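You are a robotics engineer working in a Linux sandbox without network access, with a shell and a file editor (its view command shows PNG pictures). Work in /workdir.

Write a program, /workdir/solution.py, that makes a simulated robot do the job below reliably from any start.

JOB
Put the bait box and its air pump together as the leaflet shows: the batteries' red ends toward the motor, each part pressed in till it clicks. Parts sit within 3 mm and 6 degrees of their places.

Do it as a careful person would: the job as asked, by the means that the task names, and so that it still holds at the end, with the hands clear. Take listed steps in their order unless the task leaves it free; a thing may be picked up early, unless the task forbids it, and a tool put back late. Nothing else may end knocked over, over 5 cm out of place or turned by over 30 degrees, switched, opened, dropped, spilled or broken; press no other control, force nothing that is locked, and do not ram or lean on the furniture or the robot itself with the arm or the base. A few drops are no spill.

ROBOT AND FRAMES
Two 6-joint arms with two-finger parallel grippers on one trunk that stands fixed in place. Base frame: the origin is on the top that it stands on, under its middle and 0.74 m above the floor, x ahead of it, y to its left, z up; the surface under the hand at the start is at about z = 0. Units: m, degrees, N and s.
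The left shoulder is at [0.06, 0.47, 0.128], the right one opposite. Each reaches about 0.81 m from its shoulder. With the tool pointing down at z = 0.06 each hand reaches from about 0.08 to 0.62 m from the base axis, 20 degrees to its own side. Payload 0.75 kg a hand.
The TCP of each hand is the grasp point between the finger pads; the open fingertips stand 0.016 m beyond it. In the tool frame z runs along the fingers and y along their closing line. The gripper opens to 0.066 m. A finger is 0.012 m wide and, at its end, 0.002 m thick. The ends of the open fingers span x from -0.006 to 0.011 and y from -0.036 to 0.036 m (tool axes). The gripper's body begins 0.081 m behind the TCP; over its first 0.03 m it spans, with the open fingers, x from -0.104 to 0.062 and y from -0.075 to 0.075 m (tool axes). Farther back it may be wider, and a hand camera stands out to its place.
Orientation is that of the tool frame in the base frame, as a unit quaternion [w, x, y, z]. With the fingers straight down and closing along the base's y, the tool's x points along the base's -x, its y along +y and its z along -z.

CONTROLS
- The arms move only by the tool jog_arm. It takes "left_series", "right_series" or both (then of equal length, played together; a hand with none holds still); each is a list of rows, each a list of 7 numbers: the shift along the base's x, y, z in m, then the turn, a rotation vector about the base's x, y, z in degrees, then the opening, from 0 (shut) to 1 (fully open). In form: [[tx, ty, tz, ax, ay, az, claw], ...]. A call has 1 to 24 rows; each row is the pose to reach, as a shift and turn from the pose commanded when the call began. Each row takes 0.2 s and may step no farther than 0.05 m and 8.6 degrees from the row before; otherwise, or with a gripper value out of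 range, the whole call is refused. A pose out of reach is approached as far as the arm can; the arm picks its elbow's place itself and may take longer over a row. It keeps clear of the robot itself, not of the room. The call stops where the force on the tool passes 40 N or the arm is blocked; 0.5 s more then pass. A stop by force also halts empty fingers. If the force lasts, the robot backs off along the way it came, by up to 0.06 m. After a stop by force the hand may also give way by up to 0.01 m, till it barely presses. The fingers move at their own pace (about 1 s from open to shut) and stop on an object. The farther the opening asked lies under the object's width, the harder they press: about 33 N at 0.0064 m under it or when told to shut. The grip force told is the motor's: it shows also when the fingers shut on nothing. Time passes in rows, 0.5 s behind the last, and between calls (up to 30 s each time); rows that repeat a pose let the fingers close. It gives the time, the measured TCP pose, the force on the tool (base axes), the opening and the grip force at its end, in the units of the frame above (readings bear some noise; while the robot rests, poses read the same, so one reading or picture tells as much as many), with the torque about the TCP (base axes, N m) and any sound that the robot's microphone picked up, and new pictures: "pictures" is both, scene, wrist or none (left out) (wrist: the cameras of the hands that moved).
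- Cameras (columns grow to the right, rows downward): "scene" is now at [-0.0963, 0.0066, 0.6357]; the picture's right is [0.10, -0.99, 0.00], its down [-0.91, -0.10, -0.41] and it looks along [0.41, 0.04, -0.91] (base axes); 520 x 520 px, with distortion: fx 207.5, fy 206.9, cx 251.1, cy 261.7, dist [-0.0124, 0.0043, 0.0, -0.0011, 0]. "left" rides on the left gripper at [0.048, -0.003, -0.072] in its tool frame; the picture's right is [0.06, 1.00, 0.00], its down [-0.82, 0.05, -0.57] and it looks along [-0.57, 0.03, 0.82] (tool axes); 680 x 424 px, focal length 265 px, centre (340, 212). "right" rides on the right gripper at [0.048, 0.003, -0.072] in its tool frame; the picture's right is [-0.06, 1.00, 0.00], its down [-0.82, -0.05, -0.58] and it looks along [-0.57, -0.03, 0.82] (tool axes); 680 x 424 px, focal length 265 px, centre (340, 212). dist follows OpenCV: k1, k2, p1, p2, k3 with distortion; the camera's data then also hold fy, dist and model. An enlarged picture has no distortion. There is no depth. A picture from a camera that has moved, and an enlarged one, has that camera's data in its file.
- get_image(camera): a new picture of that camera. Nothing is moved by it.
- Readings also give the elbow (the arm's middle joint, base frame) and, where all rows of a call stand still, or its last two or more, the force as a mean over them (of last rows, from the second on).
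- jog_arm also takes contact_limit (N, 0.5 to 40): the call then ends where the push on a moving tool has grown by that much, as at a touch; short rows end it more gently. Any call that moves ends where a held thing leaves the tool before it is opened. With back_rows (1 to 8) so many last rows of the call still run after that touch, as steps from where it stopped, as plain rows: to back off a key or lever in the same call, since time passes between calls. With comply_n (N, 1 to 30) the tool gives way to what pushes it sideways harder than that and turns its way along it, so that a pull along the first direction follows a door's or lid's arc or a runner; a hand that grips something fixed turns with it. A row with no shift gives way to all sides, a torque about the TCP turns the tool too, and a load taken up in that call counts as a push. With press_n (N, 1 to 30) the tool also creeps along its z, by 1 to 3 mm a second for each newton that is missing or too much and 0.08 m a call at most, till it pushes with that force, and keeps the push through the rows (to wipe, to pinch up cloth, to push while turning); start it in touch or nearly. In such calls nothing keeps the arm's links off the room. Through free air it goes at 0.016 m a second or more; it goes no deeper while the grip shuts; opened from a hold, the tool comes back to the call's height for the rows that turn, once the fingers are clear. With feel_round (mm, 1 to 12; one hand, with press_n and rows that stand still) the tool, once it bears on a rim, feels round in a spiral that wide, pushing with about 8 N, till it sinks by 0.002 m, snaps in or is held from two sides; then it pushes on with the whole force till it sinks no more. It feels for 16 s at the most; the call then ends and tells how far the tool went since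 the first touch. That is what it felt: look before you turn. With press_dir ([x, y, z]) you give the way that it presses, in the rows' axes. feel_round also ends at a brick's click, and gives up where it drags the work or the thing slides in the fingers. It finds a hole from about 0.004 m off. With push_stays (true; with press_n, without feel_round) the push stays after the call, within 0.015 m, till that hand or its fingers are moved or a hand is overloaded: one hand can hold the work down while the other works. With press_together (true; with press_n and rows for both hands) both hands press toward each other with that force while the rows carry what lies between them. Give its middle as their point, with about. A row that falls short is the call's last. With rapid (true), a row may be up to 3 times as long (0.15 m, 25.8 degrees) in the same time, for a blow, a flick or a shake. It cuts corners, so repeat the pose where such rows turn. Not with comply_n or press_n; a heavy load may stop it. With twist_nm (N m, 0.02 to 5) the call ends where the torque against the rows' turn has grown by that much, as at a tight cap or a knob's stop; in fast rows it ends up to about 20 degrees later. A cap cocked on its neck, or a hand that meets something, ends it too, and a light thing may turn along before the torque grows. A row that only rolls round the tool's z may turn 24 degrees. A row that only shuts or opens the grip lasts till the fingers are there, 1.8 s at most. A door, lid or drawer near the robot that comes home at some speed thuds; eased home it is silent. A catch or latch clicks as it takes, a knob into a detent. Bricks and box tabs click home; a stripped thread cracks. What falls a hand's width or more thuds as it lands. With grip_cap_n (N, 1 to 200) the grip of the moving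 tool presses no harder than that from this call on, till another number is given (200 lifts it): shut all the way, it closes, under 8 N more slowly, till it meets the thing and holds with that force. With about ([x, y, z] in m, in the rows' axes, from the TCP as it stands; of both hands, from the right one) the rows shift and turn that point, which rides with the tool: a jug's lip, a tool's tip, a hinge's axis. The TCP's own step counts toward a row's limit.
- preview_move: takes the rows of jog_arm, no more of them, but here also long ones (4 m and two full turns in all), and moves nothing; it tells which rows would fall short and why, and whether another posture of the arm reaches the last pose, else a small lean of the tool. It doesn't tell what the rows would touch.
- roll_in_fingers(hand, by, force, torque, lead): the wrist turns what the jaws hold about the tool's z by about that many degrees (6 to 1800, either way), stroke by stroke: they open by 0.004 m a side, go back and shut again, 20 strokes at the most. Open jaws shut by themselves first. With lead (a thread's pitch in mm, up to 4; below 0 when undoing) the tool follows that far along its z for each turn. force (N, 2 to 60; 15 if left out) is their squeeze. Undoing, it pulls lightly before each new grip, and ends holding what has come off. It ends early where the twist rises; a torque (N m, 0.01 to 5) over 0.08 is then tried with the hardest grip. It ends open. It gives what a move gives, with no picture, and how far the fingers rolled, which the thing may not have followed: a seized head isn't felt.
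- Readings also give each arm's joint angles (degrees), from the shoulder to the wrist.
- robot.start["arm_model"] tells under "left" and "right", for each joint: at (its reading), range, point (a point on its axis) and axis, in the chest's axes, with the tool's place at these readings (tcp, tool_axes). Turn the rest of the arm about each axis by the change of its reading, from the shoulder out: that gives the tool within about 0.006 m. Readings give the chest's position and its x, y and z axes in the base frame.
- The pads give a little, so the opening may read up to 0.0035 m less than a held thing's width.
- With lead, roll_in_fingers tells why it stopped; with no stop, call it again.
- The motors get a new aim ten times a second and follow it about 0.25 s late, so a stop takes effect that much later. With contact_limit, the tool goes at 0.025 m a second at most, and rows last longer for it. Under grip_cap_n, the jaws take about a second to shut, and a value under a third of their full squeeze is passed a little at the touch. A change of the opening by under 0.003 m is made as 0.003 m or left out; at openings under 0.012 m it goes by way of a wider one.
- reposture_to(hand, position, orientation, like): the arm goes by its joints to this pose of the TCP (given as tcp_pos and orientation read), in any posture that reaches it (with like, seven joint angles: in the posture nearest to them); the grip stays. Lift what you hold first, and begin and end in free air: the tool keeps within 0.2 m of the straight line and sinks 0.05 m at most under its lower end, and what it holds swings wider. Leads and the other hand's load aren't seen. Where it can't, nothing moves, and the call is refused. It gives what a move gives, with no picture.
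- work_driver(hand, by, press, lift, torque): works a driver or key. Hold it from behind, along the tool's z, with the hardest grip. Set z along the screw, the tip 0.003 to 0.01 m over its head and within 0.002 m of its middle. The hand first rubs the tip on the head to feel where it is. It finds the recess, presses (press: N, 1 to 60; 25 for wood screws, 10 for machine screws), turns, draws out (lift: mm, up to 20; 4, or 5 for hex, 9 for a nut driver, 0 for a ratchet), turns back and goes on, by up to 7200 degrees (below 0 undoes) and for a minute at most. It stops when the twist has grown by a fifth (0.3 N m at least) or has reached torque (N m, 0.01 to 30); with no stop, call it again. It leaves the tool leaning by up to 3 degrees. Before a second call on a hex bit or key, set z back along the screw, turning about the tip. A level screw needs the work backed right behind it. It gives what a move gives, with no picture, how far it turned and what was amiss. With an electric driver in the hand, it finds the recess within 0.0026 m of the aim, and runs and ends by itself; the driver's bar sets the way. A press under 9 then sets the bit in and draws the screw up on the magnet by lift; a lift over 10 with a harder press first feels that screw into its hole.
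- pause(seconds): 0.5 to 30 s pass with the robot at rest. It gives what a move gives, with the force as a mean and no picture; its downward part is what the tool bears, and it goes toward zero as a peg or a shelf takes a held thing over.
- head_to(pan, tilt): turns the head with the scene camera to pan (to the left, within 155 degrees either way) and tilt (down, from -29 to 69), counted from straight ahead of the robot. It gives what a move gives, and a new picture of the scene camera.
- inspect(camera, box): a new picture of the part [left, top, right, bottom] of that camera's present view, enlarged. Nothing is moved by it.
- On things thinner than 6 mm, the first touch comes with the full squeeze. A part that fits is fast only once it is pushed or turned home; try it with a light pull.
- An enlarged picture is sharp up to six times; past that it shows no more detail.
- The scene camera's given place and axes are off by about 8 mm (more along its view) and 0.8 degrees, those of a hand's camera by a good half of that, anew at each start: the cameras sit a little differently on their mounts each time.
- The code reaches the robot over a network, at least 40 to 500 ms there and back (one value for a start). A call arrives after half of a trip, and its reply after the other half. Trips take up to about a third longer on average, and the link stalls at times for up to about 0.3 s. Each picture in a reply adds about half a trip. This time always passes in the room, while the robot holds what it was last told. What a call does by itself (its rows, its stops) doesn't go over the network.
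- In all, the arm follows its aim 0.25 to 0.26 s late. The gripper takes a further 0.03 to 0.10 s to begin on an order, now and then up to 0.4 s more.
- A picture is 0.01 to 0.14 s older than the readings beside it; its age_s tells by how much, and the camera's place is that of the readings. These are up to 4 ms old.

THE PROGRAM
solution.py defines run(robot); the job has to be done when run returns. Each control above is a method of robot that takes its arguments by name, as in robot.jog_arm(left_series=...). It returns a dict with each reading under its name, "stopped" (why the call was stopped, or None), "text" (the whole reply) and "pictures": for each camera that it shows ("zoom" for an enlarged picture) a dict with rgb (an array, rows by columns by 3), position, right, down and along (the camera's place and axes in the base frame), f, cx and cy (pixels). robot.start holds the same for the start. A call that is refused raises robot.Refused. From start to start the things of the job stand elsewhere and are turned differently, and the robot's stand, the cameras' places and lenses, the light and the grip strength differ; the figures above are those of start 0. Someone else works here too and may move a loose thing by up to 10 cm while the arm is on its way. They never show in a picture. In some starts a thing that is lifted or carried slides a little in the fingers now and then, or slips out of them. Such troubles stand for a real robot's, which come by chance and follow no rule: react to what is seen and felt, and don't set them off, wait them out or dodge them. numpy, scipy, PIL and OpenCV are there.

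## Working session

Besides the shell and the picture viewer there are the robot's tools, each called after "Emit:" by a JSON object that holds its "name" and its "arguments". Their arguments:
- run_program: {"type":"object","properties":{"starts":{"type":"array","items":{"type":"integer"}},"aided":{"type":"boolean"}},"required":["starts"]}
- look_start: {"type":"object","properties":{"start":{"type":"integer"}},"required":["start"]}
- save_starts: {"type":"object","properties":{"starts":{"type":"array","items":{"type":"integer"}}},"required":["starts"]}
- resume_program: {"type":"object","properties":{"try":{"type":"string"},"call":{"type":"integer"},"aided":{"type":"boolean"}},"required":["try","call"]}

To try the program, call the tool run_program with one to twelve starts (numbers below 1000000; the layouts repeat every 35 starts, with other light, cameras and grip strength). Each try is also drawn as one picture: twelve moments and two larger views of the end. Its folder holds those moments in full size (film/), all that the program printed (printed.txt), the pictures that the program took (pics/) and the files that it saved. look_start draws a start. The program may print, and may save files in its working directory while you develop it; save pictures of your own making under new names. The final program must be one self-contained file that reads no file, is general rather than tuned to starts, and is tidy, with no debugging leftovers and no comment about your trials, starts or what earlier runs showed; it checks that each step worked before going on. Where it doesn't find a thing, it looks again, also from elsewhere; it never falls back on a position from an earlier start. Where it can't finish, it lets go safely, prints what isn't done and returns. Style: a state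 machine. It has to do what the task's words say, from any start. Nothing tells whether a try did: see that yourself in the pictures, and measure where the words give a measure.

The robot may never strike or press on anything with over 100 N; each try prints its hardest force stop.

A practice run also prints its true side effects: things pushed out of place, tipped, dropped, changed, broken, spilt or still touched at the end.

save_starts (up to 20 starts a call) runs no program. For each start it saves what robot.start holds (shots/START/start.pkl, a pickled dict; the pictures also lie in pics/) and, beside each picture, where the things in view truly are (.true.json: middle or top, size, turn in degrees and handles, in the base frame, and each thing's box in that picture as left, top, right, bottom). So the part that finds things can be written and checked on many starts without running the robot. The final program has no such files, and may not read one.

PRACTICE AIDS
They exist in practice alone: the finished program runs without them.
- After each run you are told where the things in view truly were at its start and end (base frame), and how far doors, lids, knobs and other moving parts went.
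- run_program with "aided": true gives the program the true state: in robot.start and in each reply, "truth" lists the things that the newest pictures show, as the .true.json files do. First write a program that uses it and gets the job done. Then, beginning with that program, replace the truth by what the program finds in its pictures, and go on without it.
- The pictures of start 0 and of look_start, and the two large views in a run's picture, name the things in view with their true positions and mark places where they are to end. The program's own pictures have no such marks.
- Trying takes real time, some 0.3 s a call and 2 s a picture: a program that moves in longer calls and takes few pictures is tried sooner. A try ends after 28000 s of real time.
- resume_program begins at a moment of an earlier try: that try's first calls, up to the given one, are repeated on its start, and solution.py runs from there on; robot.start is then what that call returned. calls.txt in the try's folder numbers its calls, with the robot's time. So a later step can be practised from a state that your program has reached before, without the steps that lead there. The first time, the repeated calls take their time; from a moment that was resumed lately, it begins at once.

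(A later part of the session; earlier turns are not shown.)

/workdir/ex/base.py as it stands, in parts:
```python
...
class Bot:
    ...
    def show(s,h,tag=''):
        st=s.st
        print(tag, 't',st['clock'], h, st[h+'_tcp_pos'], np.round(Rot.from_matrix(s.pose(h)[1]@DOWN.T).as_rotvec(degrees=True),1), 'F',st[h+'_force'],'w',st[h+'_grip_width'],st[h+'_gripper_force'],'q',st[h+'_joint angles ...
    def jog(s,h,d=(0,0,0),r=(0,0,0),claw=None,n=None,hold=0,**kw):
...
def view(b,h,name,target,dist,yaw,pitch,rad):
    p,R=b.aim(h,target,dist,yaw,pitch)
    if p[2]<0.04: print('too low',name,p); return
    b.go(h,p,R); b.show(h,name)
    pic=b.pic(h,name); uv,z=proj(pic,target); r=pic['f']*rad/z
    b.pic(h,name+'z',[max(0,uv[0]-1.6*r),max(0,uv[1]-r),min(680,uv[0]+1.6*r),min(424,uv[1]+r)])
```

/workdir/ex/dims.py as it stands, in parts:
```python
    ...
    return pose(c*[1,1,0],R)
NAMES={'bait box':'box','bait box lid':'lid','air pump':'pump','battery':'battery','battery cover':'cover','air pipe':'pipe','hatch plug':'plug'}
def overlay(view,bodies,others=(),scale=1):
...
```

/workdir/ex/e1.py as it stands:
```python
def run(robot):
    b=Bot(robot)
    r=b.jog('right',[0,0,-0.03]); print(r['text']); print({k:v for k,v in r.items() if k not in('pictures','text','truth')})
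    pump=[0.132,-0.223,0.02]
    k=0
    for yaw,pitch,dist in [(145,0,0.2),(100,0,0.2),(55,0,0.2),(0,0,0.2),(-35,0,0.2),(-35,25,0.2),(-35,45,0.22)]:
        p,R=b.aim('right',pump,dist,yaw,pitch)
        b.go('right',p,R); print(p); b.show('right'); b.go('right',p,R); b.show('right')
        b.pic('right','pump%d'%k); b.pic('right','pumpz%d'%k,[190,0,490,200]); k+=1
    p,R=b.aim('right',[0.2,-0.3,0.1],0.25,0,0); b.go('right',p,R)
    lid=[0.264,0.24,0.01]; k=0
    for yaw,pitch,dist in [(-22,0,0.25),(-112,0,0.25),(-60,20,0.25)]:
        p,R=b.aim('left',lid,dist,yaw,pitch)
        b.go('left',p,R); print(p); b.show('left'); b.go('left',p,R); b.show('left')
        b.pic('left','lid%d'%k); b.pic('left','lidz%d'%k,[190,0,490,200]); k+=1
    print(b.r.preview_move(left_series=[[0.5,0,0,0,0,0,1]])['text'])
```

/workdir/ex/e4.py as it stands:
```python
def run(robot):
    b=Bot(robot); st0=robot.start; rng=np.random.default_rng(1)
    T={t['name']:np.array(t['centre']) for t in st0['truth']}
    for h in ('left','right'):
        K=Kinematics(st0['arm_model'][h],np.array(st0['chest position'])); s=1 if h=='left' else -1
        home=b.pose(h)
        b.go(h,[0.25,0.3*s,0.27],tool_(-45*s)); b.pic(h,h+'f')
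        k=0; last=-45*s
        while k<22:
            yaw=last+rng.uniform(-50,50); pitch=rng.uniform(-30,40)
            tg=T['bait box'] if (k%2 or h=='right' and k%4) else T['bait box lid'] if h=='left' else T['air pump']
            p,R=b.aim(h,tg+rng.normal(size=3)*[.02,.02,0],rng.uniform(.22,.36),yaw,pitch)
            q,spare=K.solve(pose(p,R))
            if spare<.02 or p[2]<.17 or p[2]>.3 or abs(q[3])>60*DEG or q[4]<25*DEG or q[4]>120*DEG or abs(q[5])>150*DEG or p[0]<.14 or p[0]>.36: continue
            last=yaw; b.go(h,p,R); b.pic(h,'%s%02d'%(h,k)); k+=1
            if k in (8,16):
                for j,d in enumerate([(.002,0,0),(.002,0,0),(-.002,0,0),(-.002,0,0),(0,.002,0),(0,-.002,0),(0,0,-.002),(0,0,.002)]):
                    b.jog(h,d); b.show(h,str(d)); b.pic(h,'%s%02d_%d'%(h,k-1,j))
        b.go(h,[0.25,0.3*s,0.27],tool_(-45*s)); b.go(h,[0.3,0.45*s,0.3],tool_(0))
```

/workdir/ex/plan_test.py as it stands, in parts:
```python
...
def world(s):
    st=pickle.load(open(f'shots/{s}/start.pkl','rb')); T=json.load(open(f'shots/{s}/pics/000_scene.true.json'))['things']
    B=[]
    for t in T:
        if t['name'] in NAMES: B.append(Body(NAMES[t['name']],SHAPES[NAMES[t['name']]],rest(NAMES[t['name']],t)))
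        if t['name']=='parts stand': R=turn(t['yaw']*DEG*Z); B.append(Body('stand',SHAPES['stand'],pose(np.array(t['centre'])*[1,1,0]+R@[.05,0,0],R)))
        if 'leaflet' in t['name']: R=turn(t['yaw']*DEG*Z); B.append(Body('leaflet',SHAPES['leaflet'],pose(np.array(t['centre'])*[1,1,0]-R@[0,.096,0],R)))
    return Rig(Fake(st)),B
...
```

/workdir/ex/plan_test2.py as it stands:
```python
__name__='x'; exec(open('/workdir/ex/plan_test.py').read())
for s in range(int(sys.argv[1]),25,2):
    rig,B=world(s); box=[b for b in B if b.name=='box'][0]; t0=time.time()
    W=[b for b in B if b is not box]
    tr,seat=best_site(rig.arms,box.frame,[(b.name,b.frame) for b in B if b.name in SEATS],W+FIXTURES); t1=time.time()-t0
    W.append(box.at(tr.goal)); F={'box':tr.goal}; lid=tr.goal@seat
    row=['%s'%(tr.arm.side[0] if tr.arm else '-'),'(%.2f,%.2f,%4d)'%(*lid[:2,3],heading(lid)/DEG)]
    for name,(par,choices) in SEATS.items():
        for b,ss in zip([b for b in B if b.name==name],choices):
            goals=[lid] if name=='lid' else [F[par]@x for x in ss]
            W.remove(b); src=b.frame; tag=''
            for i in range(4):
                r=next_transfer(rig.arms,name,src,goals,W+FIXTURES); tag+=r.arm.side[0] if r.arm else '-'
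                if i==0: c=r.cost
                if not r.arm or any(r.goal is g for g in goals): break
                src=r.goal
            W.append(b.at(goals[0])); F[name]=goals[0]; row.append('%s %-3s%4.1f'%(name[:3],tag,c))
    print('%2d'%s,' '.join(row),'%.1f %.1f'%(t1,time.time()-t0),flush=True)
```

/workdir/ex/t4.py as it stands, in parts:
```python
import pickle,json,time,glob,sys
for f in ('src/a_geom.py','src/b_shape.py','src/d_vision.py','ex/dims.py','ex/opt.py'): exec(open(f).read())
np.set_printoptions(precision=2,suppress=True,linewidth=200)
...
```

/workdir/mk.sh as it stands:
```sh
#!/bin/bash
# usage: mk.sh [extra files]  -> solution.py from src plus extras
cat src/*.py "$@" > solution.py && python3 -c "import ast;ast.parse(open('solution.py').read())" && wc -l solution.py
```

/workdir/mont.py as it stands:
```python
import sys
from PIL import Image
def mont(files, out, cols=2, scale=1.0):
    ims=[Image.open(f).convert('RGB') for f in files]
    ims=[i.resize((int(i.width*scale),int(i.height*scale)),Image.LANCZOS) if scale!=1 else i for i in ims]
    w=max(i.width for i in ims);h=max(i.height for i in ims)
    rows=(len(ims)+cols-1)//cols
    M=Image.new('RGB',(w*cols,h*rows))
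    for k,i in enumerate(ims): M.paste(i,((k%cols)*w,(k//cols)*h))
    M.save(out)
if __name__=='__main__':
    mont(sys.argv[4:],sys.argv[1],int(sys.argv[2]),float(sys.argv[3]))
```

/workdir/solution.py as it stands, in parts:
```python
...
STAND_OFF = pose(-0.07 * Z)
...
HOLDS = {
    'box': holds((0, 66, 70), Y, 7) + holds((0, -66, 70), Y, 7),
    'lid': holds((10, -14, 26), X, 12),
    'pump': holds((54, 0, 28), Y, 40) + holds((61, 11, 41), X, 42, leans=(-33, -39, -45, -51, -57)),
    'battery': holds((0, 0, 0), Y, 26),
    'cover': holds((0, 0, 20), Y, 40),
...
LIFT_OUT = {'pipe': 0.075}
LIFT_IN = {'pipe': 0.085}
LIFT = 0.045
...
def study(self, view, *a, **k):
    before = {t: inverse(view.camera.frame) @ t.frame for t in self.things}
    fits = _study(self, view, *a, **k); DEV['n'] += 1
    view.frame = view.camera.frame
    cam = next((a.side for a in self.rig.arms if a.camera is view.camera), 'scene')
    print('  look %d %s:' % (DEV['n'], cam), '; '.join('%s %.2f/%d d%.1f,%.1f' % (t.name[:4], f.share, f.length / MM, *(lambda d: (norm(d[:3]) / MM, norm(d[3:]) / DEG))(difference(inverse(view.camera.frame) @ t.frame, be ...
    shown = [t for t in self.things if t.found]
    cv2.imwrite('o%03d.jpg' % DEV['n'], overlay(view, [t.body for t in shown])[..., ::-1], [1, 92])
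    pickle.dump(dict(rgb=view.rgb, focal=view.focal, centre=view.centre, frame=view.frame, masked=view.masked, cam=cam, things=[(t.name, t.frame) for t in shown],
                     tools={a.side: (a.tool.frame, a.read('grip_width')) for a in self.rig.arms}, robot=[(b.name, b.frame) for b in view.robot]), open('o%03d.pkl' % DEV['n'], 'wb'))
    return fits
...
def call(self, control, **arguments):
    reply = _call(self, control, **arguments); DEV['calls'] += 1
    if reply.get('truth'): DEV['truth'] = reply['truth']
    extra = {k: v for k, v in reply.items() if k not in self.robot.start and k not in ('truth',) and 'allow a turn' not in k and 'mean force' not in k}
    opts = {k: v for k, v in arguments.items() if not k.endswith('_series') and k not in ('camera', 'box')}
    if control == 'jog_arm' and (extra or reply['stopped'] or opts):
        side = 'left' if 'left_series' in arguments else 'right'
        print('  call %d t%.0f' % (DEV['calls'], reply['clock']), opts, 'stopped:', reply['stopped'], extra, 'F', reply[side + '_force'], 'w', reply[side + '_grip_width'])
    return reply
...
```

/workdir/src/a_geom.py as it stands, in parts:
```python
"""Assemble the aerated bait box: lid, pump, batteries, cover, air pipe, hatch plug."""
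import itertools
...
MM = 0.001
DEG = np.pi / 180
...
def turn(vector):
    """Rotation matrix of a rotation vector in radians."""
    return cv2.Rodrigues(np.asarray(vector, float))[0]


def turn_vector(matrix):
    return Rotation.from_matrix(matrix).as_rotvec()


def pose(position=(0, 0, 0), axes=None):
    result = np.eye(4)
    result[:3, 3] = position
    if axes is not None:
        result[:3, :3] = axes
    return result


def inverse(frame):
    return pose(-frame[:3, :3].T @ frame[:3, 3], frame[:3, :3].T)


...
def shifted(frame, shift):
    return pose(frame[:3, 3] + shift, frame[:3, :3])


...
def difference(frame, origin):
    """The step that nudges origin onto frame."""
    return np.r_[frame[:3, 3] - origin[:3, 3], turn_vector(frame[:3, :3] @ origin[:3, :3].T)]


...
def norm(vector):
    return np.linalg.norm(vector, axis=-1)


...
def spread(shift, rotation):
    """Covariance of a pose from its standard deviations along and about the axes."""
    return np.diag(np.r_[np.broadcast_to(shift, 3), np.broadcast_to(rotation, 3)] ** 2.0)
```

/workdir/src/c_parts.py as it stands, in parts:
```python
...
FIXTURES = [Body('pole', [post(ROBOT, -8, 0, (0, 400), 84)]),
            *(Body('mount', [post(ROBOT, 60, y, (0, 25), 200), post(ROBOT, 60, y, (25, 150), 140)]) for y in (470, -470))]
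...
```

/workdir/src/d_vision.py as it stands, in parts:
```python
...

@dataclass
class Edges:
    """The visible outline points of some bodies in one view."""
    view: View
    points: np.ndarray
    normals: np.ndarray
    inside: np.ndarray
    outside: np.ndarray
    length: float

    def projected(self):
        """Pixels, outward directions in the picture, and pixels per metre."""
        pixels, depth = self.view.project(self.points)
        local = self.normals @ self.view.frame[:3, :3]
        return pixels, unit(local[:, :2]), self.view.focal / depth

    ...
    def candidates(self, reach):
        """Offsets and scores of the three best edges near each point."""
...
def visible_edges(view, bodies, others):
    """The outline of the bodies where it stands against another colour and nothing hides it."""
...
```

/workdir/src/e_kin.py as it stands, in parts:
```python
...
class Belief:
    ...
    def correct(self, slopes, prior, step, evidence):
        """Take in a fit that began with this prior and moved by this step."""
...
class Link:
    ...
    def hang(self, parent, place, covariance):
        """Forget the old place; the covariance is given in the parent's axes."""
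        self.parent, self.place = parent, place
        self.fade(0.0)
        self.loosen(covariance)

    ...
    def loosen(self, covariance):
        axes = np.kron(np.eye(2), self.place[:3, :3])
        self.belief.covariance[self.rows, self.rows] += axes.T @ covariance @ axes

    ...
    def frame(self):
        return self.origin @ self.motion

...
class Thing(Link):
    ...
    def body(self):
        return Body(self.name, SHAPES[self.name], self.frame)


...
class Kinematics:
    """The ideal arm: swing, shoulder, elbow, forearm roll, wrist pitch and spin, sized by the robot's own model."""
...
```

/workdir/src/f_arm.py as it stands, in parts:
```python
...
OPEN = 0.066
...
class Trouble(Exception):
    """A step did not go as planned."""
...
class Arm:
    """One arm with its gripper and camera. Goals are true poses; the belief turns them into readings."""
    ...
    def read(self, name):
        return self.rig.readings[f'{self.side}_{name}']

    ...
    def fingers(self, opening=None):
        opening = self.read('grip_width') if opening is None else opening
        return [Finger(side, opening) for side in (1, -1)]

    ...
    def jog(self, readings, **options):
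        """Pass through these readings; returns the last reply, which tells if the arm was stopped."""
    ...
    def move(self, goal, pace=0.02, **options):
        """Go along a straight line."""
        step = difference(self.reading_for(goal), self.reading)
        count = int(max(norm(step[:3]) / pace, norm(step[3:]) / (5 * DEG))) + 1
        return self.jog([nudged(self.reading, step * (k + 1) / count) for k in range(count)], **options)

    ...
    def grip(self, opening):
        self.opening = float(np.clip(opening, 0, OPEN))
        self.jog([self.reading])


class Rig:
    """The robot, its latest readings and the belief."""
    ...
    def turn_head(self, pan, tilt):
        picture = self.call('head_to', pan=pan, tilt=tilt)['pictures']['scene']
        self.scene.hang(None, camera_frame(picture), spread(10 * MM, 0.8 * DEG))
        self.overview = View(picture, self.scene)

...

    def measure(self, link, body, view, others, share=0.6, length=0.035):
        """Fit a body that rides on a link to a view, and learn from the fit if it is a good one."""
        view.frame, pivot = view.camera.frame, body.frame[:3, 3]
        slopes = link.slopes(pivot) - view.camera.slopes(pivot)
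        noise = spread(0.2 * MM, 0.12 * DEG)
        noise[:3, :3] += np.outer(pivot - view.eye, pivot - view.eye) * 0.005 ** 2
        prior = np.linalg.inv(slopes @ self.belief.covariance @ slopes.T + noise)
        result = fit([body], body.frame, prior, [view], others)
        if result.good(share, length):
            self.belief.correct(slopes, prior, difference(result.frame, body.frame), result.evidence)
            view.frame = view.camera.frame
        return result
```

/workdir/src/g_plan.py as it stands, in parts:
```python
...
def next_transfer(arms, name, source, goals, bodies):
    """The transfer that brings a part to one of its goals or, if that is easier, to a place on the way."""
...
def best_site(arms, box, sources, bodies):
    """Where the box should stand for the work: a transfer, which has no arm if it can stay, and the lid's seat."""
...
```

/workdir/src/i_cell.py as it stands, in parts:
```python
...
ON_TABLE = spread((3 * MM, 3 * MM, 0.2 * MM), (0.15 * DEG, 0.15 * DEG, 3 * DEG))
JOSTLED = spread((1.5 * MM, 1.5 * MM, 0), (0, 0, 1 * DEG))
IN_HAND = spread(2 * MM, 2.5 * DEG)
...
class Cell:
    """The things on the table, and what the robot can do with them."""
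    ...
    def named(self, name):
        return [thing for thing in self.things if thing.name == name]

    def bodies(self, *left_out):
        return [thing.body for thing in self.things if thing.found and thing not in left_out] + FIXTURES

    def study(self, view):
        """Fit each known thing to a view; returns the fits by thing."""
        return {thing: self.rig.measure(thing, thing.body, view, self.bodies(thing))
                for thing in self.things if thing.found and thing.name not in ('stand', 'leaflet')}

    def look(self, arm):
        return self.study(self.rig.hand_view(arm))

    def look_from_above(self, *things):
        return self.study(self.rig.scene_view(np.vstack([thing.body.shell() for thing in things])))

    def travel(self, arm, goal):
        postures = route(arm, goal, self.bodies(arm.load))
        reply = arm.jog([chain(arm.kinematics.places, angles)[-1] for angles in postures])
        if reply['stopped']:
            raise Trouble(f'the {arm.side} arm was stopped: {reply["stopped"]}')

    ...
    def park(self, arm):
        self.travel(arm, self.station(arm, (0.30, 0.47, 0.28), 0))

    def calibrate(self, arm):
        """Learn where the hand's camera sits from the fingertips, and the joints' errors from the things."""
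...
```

View /workdir/start0/pics/000_scene.png

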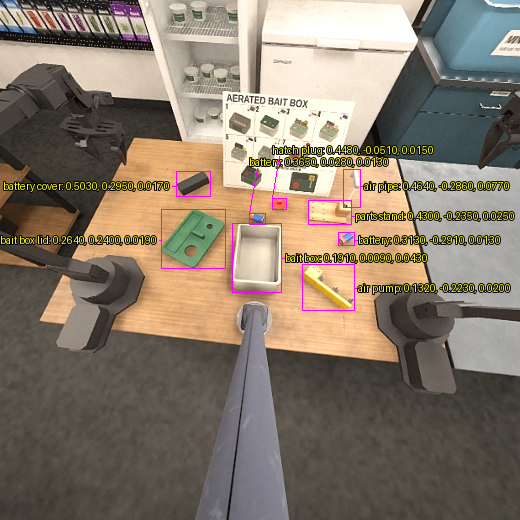

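```bash
cd /workdir && ls runs/001_start0 runs/001_start0/pics runs/004_start0 runs/004_start0/pics runs/005_start0 | head -100; cat shots/0/pics/000_scene.true.json | python3 -m json.tool | tr -d ' \n' | head -c 3000
```

```text
runs/001_start0:
calls.txt
film
film.png
pics
printed.txt
solution.py
z_bat.png
z_box.png
z_cover.png
z_l1.png
z_l2.png
z_l3.png
z_l4.png
z_leaf.png
z_lid.png
z_pump.png
z_stand.png

runs/001_start0/pics:
000_left.json
000_left.png
000_right.json
000_right.png
000_scene.json
000_scene.png
001_zoom.json
001_zoom.png
002_zoom.json
002_zoom.png
003_zoom.json
003_zoom.png
004_zoom.json
004_zoom.png
005_zoom.json
005_zoom.png
006_zoom.json
006_zoom.png
007_zoom.json
007_zoom.png
008_zoom.json
008_zoom.png
009_zoom.json
009_zoom.png
010_zoom.json
010_zoom.png
011_zoom.json
011_zoom.png

runs/004_start0:
calls.txt
film
film.png
lid0.pkl
lid0.png
lid1.pkl
lid1.png
lid2.pkl
lid2.png
lidz0.pkl
lidz0.png
lidz1.pkl
lidz1.png
lidz2.pkl
lidz2.png
pics
printed.txt
pump0.pkl
pump0.png
pump1.pkl
pump1.png
pump2.pkl
pump2.png
pump3.pkl
pump3.png
pump4.pkl
pump4.png
pump5.pkl
pump5.png
pump6.pkl
pump6.png
pumpz0.pkl
pumpz0.png
pumpz1.pkl
pumpz1.png
pumpz2.pkl
pumpz2.png
pumpz3.pkl
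pumpz3.png
pumpz4.pkl
pumpz4.png
pumpz5.pkl
pumpz5.png
pumpz6.pkl
pumpz6.png
solution.py

runs/004_start0/pics:
000_left.json
000_left.png
{"time_s":0.0,"things":[{"name":"baitbox","centre":[0.191,0.009,0.043],"size":[0.2,0.14,0.085],"yaw":-178.0,"tilt":0,"foot_top_z":[0.0,0.085],"box":[232,223,281,292]},{"name":"baitboxlid","centre":[0.264,0.24,0.019],"size":[0.202,0.142,0.038],"yaw":-22.0,"tilt":0,"foot_top_z":[0.0,0.038],"box":[161,209,225,268]},{"name":"airpump","centre":[0.132,-0.223,0.02],"size":[0.164,0.04,0.055],"yaw":55.0,"tilt":90,"foot_top_z":[0.0,0.04],"box":[302,264,354,310]},{"name":"battery","centre":[0.365,0.028,0.013],"size":[0.05,0.026,0.026],"yaw":72.0,"tilt":0,"foot_top_z":[0.0,0.026],"box":[249,213,265,224]},{"name":"battery","centre":[0.313,-0.291,0.013],"size":[0.05,0.026,0.026],"yaw":130.0,"tilt":43,"foot_top_z":[-0.005,0.031],"box":[338,232,354,245]},{"name":"batterycover","centre":[0.503,0.295,0.017],"size":[0.12,0.04,0.033],"yaw":-48.0,"tilt":0,"foot_top_z":[0.0,0.033],"box":[176,171,210,196]},{"name":"airpipe","centre":[0.464,-0.286,0.077],"size":[0.016,0.081,0.14],"yaw":-91.0,"tilt":3,"foot_top_z":[0.005,0.149],"box":[343,169,360,207]},{"name":"hatchplug","centre":[0.448,-0.051,0.015],"size":[0.054,0.054,0.029],"yaw":121.0,"tilt":0,"foot_top_z":[0.0,0.029],"box":[272,198,286,209]},{"name":"partsstand","centre":[0.43,-0.235,0.025],"size":[0.14,0.09,0.05],"yaw":-91.0,"tilt":0,"foot_top_z":[0.0,0.05],"box":[308,200,351,224]}]}
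```

```bash
cd /workdir && python3 mont.py v/a.png 2 1.0 runs/001_start0/z_l1.png runs/001_start0/z_l2.png runs/001_start0/z_l3.png runs/001_start0/z_l4.png; python3 -c "
from PIL import Image; print(Image.open('/workdir/v/a.png').size)"; python3 mont.py v/b.png 3 0.9 runs/001_start0/z_bat.png runs/001_start0/z_box.png runs/001_start0/z_cover.png runs/001_start0/z_lid.png runs/001_start0/z_pump.png runs/001_start0/z_stand.png
```

```text
(1040, 1040)
```

View /workdir/v/a.png

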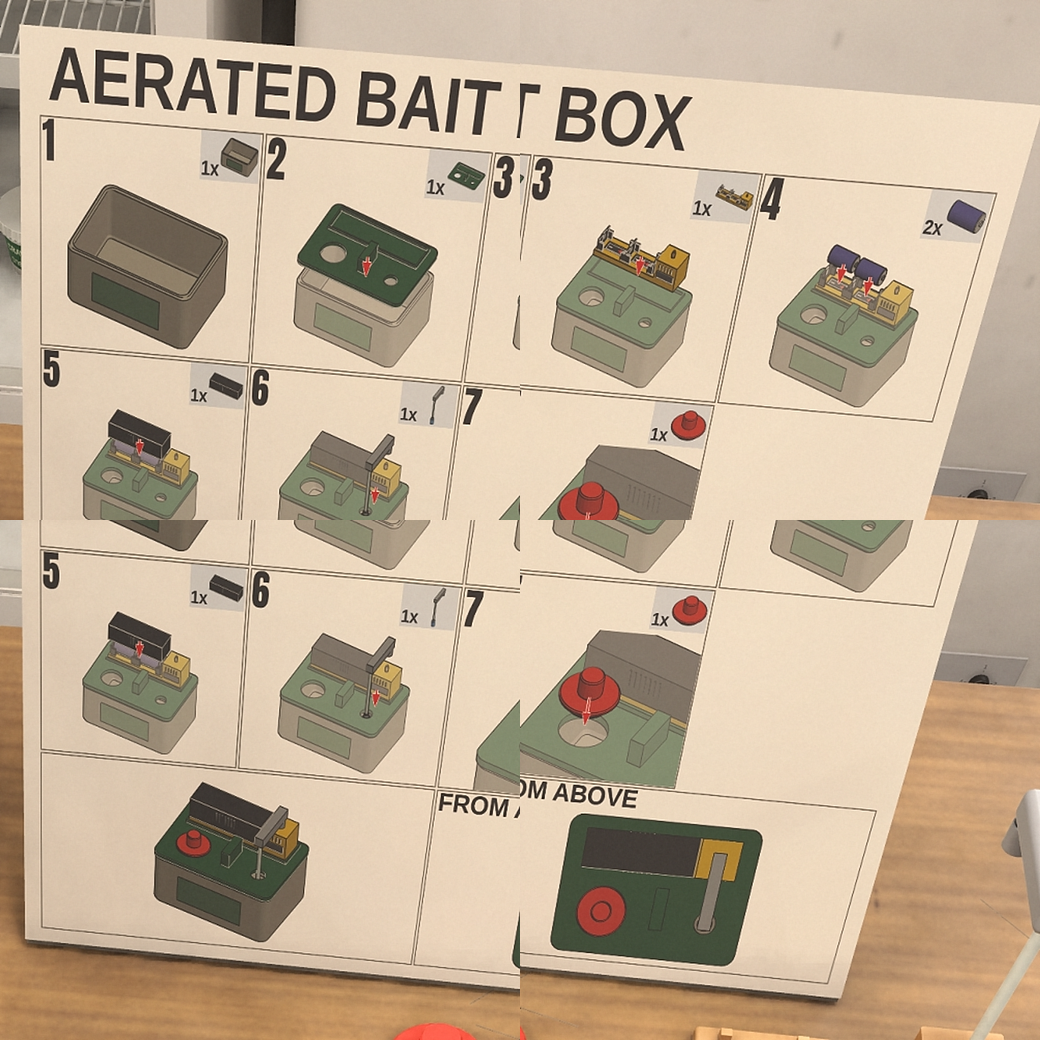

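View /workdir/v/b.png

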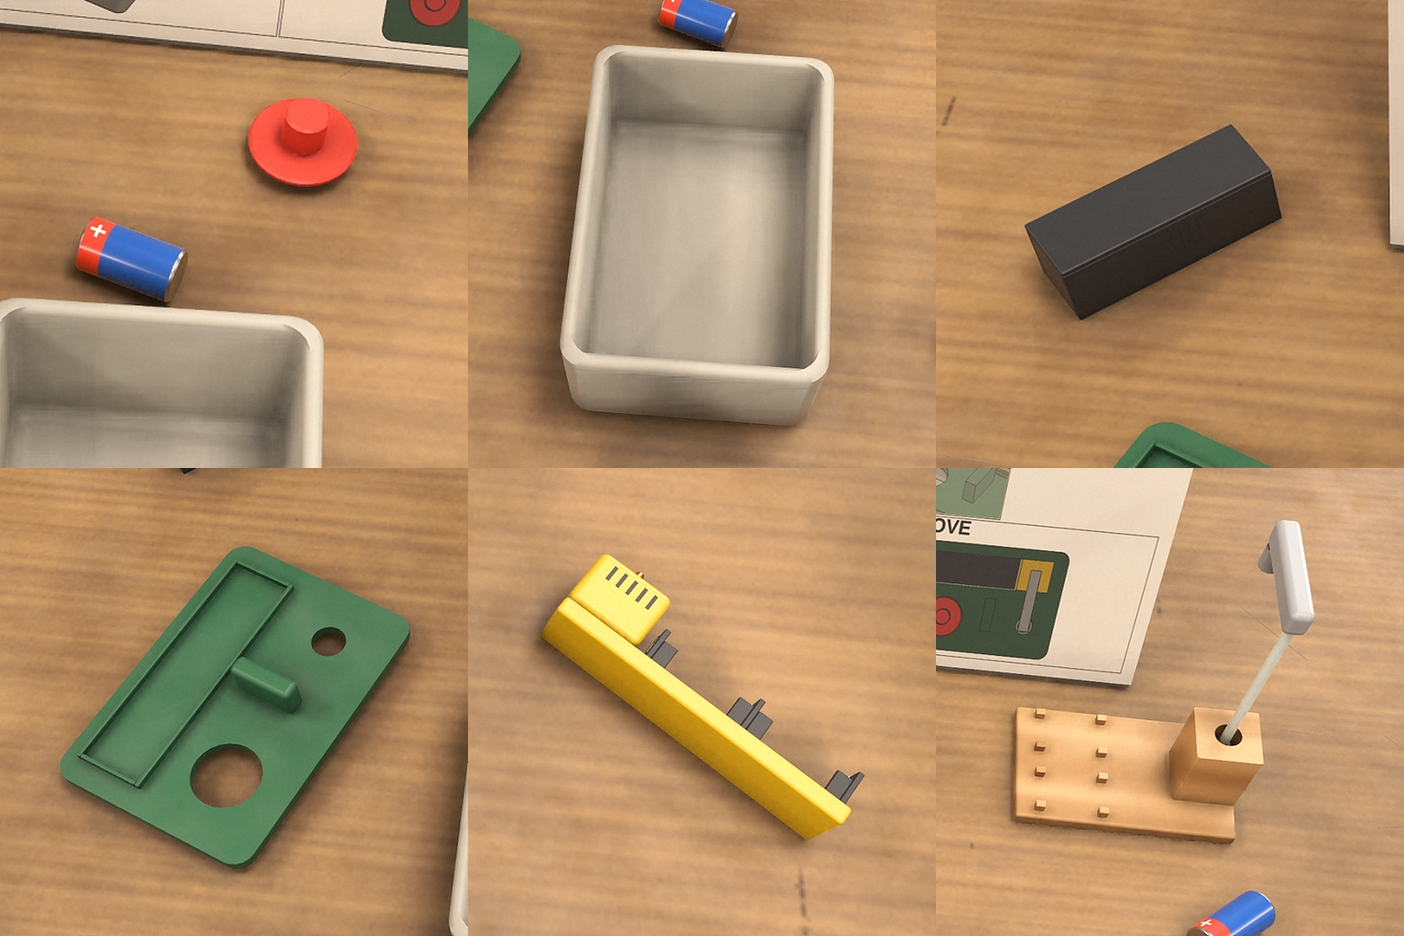

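```bash
cd /workdir && python3 - <<'E'
import json,cv2,numpy as np
tiles=[]
for s in (6,7,10,15,17,18,16,2,24,8,3,4):
    T=json.load(open(f'shots/{s}/pics/000_scene.true.json'))['things']
    t=[t for t in T if t['name']=='bait box'][0]; l,tp,r,b=t['box']
    im=cv2.imread(f'shots/{s}/pics/000_scene.png'); cx,cy=(l+r)//2,(tp+b)//2
    c=cv2.resize(im[cy-60:cy+60,cx-60:cx+60],(330,330),interpolation=cv2.INTER_CUBIC)
    cv2.putText(c,f"{s} yaw {t['yaw']}",(5,20),0,0.7,(0,255,255),2); tiles.append(c)
cv2.imwrite('v/a.png',np.vstack([np.hstack(tiles[i:i+4]) for i in (0,4,8)]))
E
```

```text
(no output)
```

View /workdir/v/a.png

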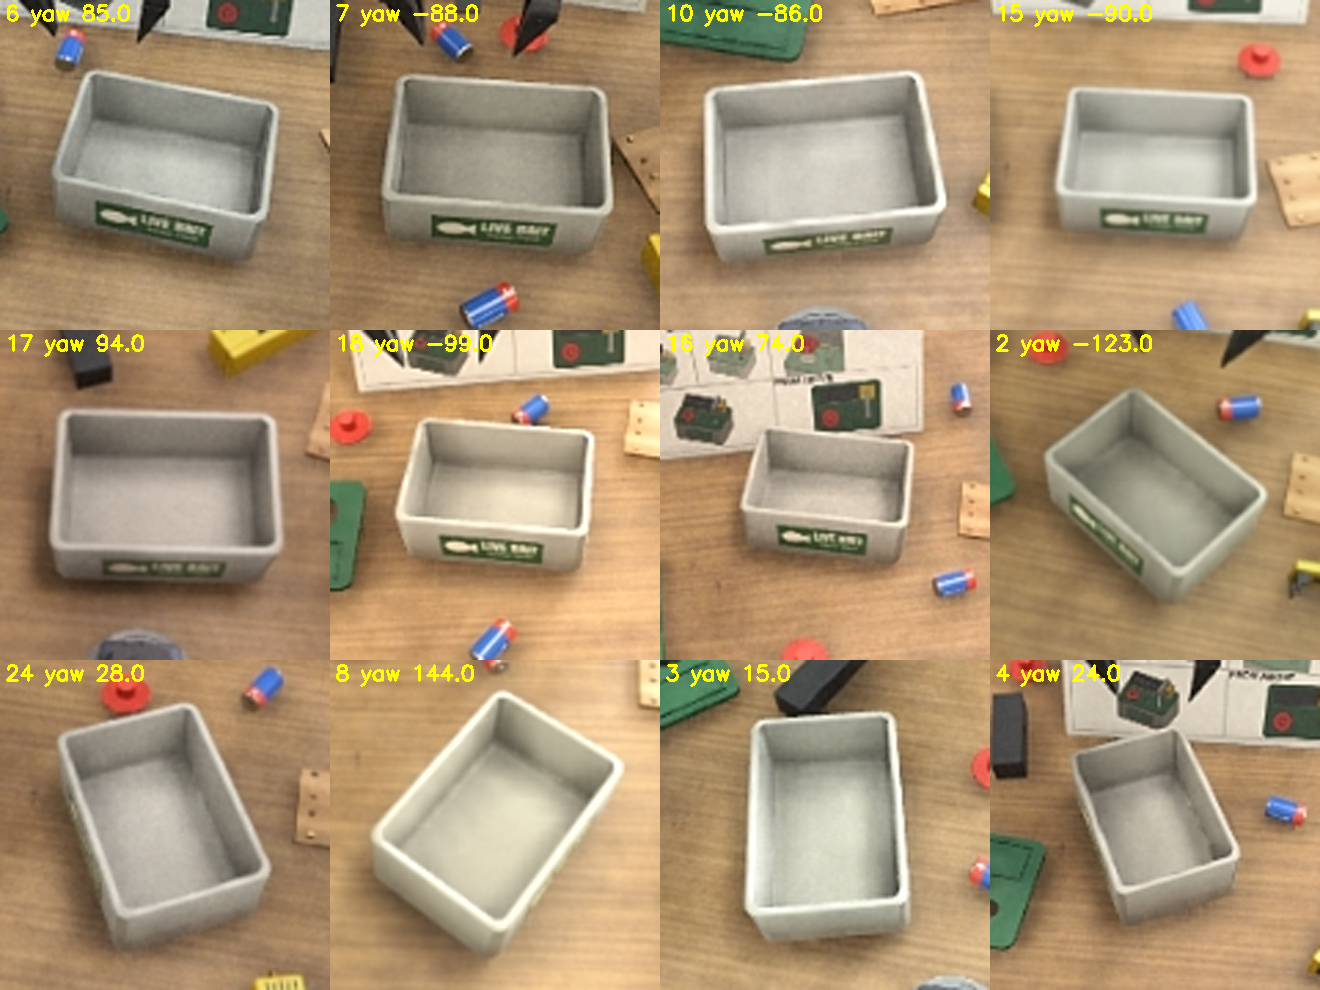

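```bash
cd /workdir && python3 - <<'E'
import re
p='src/d_vision.py'; s=open(p).read()
s=s.replace('''@dataclass
class Fit:
    frame: np.ndarray
    evidence: np.ndarray
    share: float
    length: float

    def good(self, share=0.55, length=0.04):
        """Whether enough of the expected outline was found where the fit puts it."""
        return self.share >= share and self.length >= length
''','''@dataclass
class Fit:
    """A fitted pose, with the share and the length of the visible outline that lie on edges there."""
    frame: np.ndarray
    evidence: np.ndarray
    share: float
    length: float
''')
open(p,'w').write(s)
p='src/f_arm.py'; s=open(p).read()
i=s.index('    def measure(self')
s=s[:i]+'''    def measure(self, link, body, view, others, share=0.6):
        """Fit a body that rides on a link to a view, and learn from the fit if it is a good one.

        Returns whether the body is there, or None if the view shows too little of it to tell.
        """
        view.frame, pivot = view.camera.frame, body.frame[:3, 3]
        slopes = link.slopes(pivot) - view.camera.slopes(pivot)
        covariance = slopes @ self.belief.covariance @ slopes.T + spread(0.2 * MM, 0.12 * DEG)
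        covariance[:3, :3] += np.outer(pivot - view.eye, pivot - view.eye) * 0.005 ** 2
        edges = visible_edges(view, [body], others)
        if len(edges.points) < 8:
            return None
        doubt = np.mean(norm(edges.slopes(pivot) @ np.linalg.cholesky(covariance)) / edges.projected()[2])
        needed = 0.02 + 6 * doubt
        if len(edges.points) * edges.length * share < needed:
            return None
        prior = np.linalg.inv(covariance)
        result = self.last = fit([body], body.frame, prior, [view], others)
        step = difference(result.frame, body.frame)
        if result.share < share or result.length < needed or step @ prior @ step > 30:
            return False
        self.belief.correct(slopes, prior, step, result.evidence)
        view.frame = view.camera.frame
        return True
'''
open(p,'w').write(s)
p='src/i_cell.py'; s=open(p).read()
s=s.replace('''        """Fit each known thing to a view; returns the fits by thing."""
        return {thing: self.rig.measure(thing, thing.body, view, self.bodies(thing))
                for thing in self.things if thing.found and thing.name not in ('stand', 'leaflet')}
''','''        """Fit the known parts to a view; tells for each if it is there, or None if the view can't tell."""
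        verdicts = {thing: None for thing in self.things if thing.found and thing.name not in ('stand', 'leaflet')}
        for _ in range(2):
            for thing in verdicts:
                if verdicts[thing] is None:
                    verdicts[thing] = self.rig.measure(thing, thing.body, view, self.bodies(thing))
        return verdicts
''')
open(p,'w').write(s)
E
cat > ex/hook.py <<'E'


# ===== development hooks
import pickle, time, builtins, traceback
np.set_printoptions(precision=2, suppress=True, linewidth=220)
U = np.r_[[MM] * 3, [DEG] * 3]
NAMES = {'bait box': 'box', 'bait box lid': 'lid', 'air pump': 'pump', 'battery': 'battery', 'battery cover': 'cover', 'air pipe': 'pipe', 'hatch plug': 'plug'}
DEV = dict(n=0, calls=0, truth=None, notes=[])
def log(*a):
    with open('log.txt', 'a') as f: builtins.print(*a, file=f)
def print(*a):
    log(*a); builtins.print(*a)
def rest(name, t):
    c = np.array(t['centre']); R = turn(t['yaw'] * DEG * Z)
    if name == 'pump': R = R @ turn(90 * DEG * X); return pose(c - R @ [0, 0, 0.0275], R)
    if name == 'battery': return pose(c, R)
    if name == 'pipe': R = R @ turn(-3 * DEG * X); return pose(c - R @ [0, 0.0325, 0.07], R)
    return pose(c * [1, 1, 0], R)
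def overlay(view, bodies, others=()):
    im = view.rgb.copy()
    for b in bodies:
        e = visible_edges(view, [b], [o for o in [*bodies, *others] if o is not b])
        if len(e.points) == 0: continue
        pix, out, sc = e.projected(); off, s = e.candidates(5)
        ok = ((np.abs(off) < 2.2 * np.hypot(.5, .2 * MM * sc)[:, None]) & (s > .15)).any(1)
        for p, k in zip(pix, ok): cv2.circle(im, tuple(np.rint(p * 8).astype(int)), 8, (0, 255, 255) if k else (255, 0, 255), -1, cv2.LINE_AA, 3)
    return im
_fit = fit
def fit(bodies, frame, prior, *a, **k):
    r = _fit(bodies, frame, prior, *a, **k); d = difference(r.frame, frame)
    DEV['fit'] = '%.2f/%d d%.1f,%.1f x%d' % (r.share, r.length / MM, norm(d[:3]) / MM, norm(d[3:]) / DEG, d @ prior @ d); return r
_measure = Rig.measure
def measure(self, link, body, *a, **k):
    r = _measure(self, link, body, *a, **k)
    if r is not None: DEV['notes'].append('%s%s %s' % ('' if r else 'NO-', body.name[:4], DEV['fit']))
    return r
Rig.measure = measure
def dump(self, view):
    DEV['n'] += 1; view.frame = view.camera.frame
    cam = next((a.side for a in self.rig.arms if a.camera is view.camera), 'scene')
    log('  look %d %s:' % (DEV['n'], cam), '; '.join(DEV['notes'])); DEV['notes'] = []
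    shown = [t for t in self.things if t.found]
    cv2.imwrite('o%03d.jpg' % DEV['n'], overlay(view, [t.body for t in shown], FIXTURES)[..., ::-1], [1, 88])
    pickle.dump(dict(rgb=cv2.imencode('.png', view.rgb)[1], focal=view.focal, centre=view.centre, frame=view.frame, masked=cv2.imencode('.png', view.masked)[1], cam=cam, things=[(t.name, t.frame) for t in shown],
                     tools={a.side: (a.tool.frame, a.read('grip_width')) for a in self.rig.arms}, robot=[(b.name, b.frame) for b in view.robot], truth=DEV['truth']), open('o%03d.pkl' % DEV['n'], 'wb'))
_study = Cell.study
def study(self, view, *a, **k):
    fits = _study(self, view, *a, **k); dump(self, view); return fits
Cell.study = study
_call = Rig.call
def call(self, control, **arguments):
    reply = _call(self, control, **arguments); DEV['calls'] += 1
    if reply.get('truth'): DEV['truth'] = reply['truth']
    extra = {k: v for k, v in reply.items() if k not in self.robot.start and k not in ('truth',) and 'allow a turn' not in k and 'mean force' not in k}
    opts = {k: v for k, v in arguments.items() if not k.endswith('_series') and k not in ('camera', 'box')}
    if control == 'jog_arm' and (extra or reply['stopped'] or opts):
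        side = 'left' if 'left_series' in arguments else 'right'
        log('  call %d t%.0f' % (DEV['calls'], reply['clock']), {k: np.round(v, 2).tolist() for k, v in opts.items()}, 'stopped:', reply['stopped'], extra, 'F', reply[side + '_force'], 'w', reply[side + '_grip_width'])
    if any(w in reply['text'].lower() for w in ('click', 'sound', 'thud', 'heard', 'feel', 'felt')): log('  TEXT', repr(reply['text'][:1500]))
    return reply
Rig.call = call
_settle = Arm.settle
def settle(self, goal, *a, **k):
    n = DEV['calls']; e0 = difference(self.tool.frame, goal) / U; r = _settle(self, goal, *a, **k)
    log('  settle', r, DEV['calls'] - n, e0.round(1), '->', (difference(self.tool.frame, goal) / U).round(1)); return r
Arm.settle = settle
def show_truth():
    log('  TRUTH', '; '.join('%s %s y%d t%d' % (t['name'], np.round(np.array(t['centre']) / MM).astype(int), t['yaw'], t['tilt']) for t in DEV['truth'] or [] if t['name'] in NAMES))
def aided_init(cell, truth):
    free = list(cell.things)
    for t in truth:
        R = turn(t['yaw'] * DEG * Z); c = np.array(t['centre']) * [1, 1, 0]
        if t['name'] in NAMES: name = NAMES[t['name']]; f = rest(name, t)
        elif t['name'] == 'parts stand': name, f = 'stand', pose(c + R @ [.05, 0, 0], R)
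        elif 'leaflet' in t['name']: name, f = 'leaflet', pose(c - R @ [0, .096, 0], R)
        else: continue
        thing = next(x for x in free if x.name == name); free.remove(thing)
        thing.hang(None, f, ON_TABLE + (spread(1 * MM, 2 * DEG) if name == 'pipe' else 0)); thing.found = True
E
cat > ex/e8.py <<'E'

ENTRIES = {'lid': [7], 'pump': [4], 'battery': [20], 'cover': [34], 'pipe': [71, 11], 'plug': [8]}
def take(cell, thing, tr):
    arm, hold = tr.arm, tr.hold
    print('TAKE', thing.name, arm.side, 'cost %.1f' % tr.cost, 'call', DEV['calls'], (thing.frame @ hold.frame)[:3, 2], 'hold', HOLDS[thing.name].index(hold))
    cell.travel(arm, thing.frame @ hold.frame @ STAND_OFF); cell.look(arm)
    arm.grip(hold.opening)
    arm.move(thing.frame @ hold.frame @ pose(-0.034 * Z)); cell.look(arm)
    arm.settle(thing.frame @ hold.frame @ pose(-0.02 * Z), sideways=1.5 * MM, angle=1 * DEG)
    arm.settle(thing.frame @ hold.frame, sideways=1 * MM, upright=1.5 * MM, angle=1 * DEG)
    arm.grip(0); log('  width', arm.read('grip_width'), arm.read('gripper_force'), arm.read('force'))
    thing.hang(arm.tool, inverse(arm.tool.frame) @ thing.frame, IN_HAND); arm.load = thing
    up = thing.frame[:3, 2] if thing.name == 'pipe' else Z
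    arm.move(shifted(arm.tool.frame, LIFT_OUT.get(thing.name, LIFT) * up), pace=0.01); cell.look(arm)
    log('  in hand', difference(thing.place, inverse(hold.frame)) / U, arm.read('grip_width'), arm.read('force'))
    if abs(arm.read('grip_width') - hold.width) > 0.006: raise Trouble('not held')
def let_go(cell, arm, tr, parent, cov):
    thing = arm.load; f = thing.frame
    arm.grip(tr.hold.width + 0.012); arm.load = None
    thing.hang(parent, inverse(parent.frame) @ f if parent else f, cov)
    arm.move(arm.tool.frame @ STAND_OFF); arm.grip(OPEN); cell.look(arm)
def put(cell, thing, tr):
    arm = tr.arm; tool = lambda rise: shifted(tr.goal, rise * Z) @ inverse(thing.place)
    print('PUT', thing.name, 'call', DEV['calls'])
    cell.travel(arm, tool(LIFT)); cell.look(arm); cell.look_from_above(thing)
    arm.settle(tool(0.008), sideways=2 * MM, angle=1 * DEG)
    arm.jog([arm.reading] * 6, press_n=3, press_dir=[0, 0, -1]); log('  down', difference(thing.frame, tr.goal) / U)
    let_go(cell, arm, tr, None, ON_TABLE + spread(2 * MM, 2 * DEG))
    log('  put', difference(thing.frame, tr.goal) / U); show_truth()
def insert(cell, thing, tr, parent, seat):
    arm = tr.arm; box = cell.things[0]
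    tool = lambda rise: shifted(parent.frame @ seat, rise * Z) @ inverse(thing.place)
    off = lambda: difference(inverse(parent.frame) @ thing.frame, seat) / U
    print('INSERT', thing.name, 'call', DEV['calls'])
    cell.travel(arm, tool(LIFT_IN.get(thing.name, LIFT) + 0.015)); cell.look(arm); cell.look_from_above(thing, box)
    for entry in ENTRIES[thing.name]:
        arm.settle(tool(entry * MM + 0.012), sideways=1 * MM); cell.look(arm); cell.look_from_above(thing, box)
        arm.settle(tool(entry * MM + 0.004), upright=2 * MM); log('  above', off())
    for f in (4, 8, 14, 20, 28):
        r = arm.jog([arm.reading] * 6, press_n=f, press_dir=[0, 0, -1]); log('  pressed', f, off())
        if 'click' in r['text']: print('CLICK', f); break
    box.loosen(JOSTLED); thing.loosen(IN_HAND); cell.look(arm); log('  seen', off())
    let_go(cell, arm, tr, parent, spread(1.5 * MM, 1.5 * DEG)); cell.look_from_above(thing, box); print('  left', off()); show_truth()
def start(robot):
    cell = Cell(robot); rig = cell.rig
    for arm in rig.arms: cell.park(arm)
    rig.turn_head(0, 58); aided_init(cell, DEV['truth']); show_truth()
    cell.look_from_above(*cell.things[:2]); cell.look_from_above(cell.things[0], cell.things[2], *cell.named('pipe'))
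    for arm in rig.arms: cell.calibrate(arm); cell.park(arm)
    for arm in rig.arms: log(arm.side, [round(float(turn_vector(j.place[:3, :3]) @ a / DEG), 1) for j, a in zip(arm.joints, Kinematics.AXES)])
    return cell
def run(robot):
    cell = start(robot); rig = cell.rig; box = cell.things[0]; last = [None]
    def use(arm):
        if last[0] and last[0] is not arm: cell.park(last[0])
        last[0] = arm
    try:
        tr, lid_seat = best_site(rig.arms, box.frame, [(t.name, t.frame) for t in cell.things if t.name in SEATS], cell.bodies(box))
        if tr.arm: use(tr.arm); take(cell, box, tr); put(cell, box, tr)
        for name, (parent_name, choices) in SEATS.items():
            parent = cell.named(parent_name)[0]
            for thing, ss in zip(cell.named(name), choices):
                ss = [lid_seat] if name == 'lid' else list(ss)
                for _ in range(4):
                    goals = [parent.frame @ s for s in ss]
                    tr = next_transfer(rig.arms, name, thing.frame, goals, cell.bodies(thing))
                    if not tr.arm: print('NO PLAN', name); break
                    use(tr.arm); take(cell, thing, tr)
                    k = [i for i, g in enumerate(goals) if g is tr.goal]
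                    if k: insert(cell, thing, tr, parent, ss[k[0]]); break
                    put(cell, thing, tr)
        use(None)
    except Exception:
        print(traceback.format_exc())
E
./mk.sh ex/hook.py ex/e8.py; (python3 ex/plan_test2.py 0 > /tmp/p0.txt & python3 ex/plan_test2.py 1 > /tmp/p1.txt; wait; sort -n /tmp/p0.txt /tmp/p1.txt)
```

```text
1247 solution.py
 0 - (0.19,0.01,-178) lid l   0.0 pum r   4.7 bat l   3.3 bat r   1.4 cov l   1.4 pip r   1.3 plu r   1.2 1.9 15.3
 1 l (0.27,0.05, 180) lid l   0.1 pum r   5.8 bat r   3.3 bat r   3.6 cov l   0.7 pip r   1.9 plu l   0.8 1.9 15.9
 2 - (0.26,0.04,-123) lid l   0.0 pum r   4.4 bat r   4.3 bat l   5.4 cov l   0.4 pip r   1.6 plu l   0.6 2.4 15.6
 3 l (0.15,0.10,-165) lid l   0.0 pum r   4.8 bat l   4.5 bat rl  5.5 cov l   0.0 pip -   inf plu l   0.8 1.9 20.1
 4 l (0.20,0.02,-105) lid l   0.0 pum rr  6.1 bat r   2.3 bat r   2.9 cov l   0.0 pip r   0.4 plu l   1.2 2.7 21.4
 5 r (0.25,-0.00,-120) lid l   0.5 pum r   4.7 bat r   2.1 bat r   2.5 cov l   0.7 pip r   0.2 plu l   0.6 1.5 16.5
 6 - (0.34,0.02, -95) lid l   0.7 pum rr  6.5 bat l   3.4 bat l   2.1 cov l   0.6 pip r   2.2 plu l   0.6 2.0 11.8
 7 l (0.27,0.05, -60) lid l   0.1 pum rl  7.0 bat ll  6.0 bat ll  5.9 cov l   0.0 pip r   2.0 plu r   2.4 1.3 19.8
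 8 - (0.22,-0.06, -36) lid l   2.2 pum rl  8.2 bat r   2.5 bat r   2.2 cov l   0.4 pip r   0.5 plu l   1.2 2.3 20.7
 9 - (0.21,0.05, 163) lid l   0.4 pum rr  7.4 bat r   2.1 bat r   3.5 cov l   0.5 pip r   1.7 plu l   0.6 2.0 20.4
10 - (0.17,-0.00, -86) lid l   0.3 pum rr  5.8 bat r   1.8 bat r   3.9 cov l   0.1 pip r   1.6 plu l   0.6 2.6 20.1
11 - (0.20,0.11, -18) lid l   0.0 pum rl  6.4 bat l   2.1 bat rl  5.1 cov l   0.0 pip r   3.7 plu l   0.6 1.6 22.9
12 - (0.22,0.02,  -7) lid l   0.3 pum rl  6.7 bat rl  7.4 bat rl  8.2 cov l   0.0 pip r   1.8 plu r   1.1 1.2 31.8
13 l (0.15,0.02,-105) lid l   0.0 pum rr  5.7 bat r   2.0 bat l   1.5 cov l   1.7 pip r   0.8 plu l   0.6 1.6 16.5
14 l (0.17,0.05,-150) lid l   0.0 pum r   4.0 bat r   2.8 bat l   2.2 cov l   0.0 pip r   0.9 plu l   0.6 1.6 14.7
15 - (0.30,0.00, -90) lid l   0.9 pum rr  6.1 bat r   2.4 bat l   2.3 cov l   0.4 pip r   1.0 plu r   1.6 2.0 15.3
16 r (0.32,-0.00, -90) lid l   1.4 pum rrr12.0 bat r   2.5 bat r   4.6 cov l   0.6 pip r   1.3 plu l   0.8 1.2 16.0
17 - (0.18,-0.01, -86) lid l   0.6 pum rrr 9.9 bat r   1.6 bat r   5.5 cov l   0.3 pip r   0.1 plu l   0.6 1.7 22.4
18 - (0.32,0.01, -99) lid l   0.5 pum rr  6.0 bat -   inf bat l   2.1 cov l   0.6 pip r   1.8 plu l   0.6 1.7 14.1
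19 l (0.20,-0.00,-135) lid l   0.0 pum r   4.5 bat r   1.4 bat r   2.5 cov l   0.7 pip r   0.5 plu l   0.6 1.9 16.3
20 - (0.25,0.00,-178) lid l   0.2 pum r   5.2 bat -   inf bat r   2.1 cov l   2.6 pip r   0.7 plu l   1.2 1.6 15.4
21 l (0.30,-0.00, -90) lid l   0.9 pum rrr12.2 bat r   2.3 bat r   3.9 cov l   0.4 pip r   1.4 plu l   1.2 1.7 20.4
22 l (0.15,0.10,-135) lid l   0.0 pum r   4.1 bat l   2.5 bat l   3.6 cov l   0.0 pip r   1.7 plu l   0.6 1.4 13.1
23 - (0.23,-0.07, -15) lid l   1.8 pum rl  8.2 bat r   0.8 bat r   1.4 cov l   0.6 pip r   0.6 plu l   1.5 2.5 17.4
24 - (0.27,0.04,-152) lid l   0.0 pum rr  5.9 bat rr  6.7 bat rr  8.2 cov l   1.6 pip r   1.8 plu l   0.9 2.3 19.8
```

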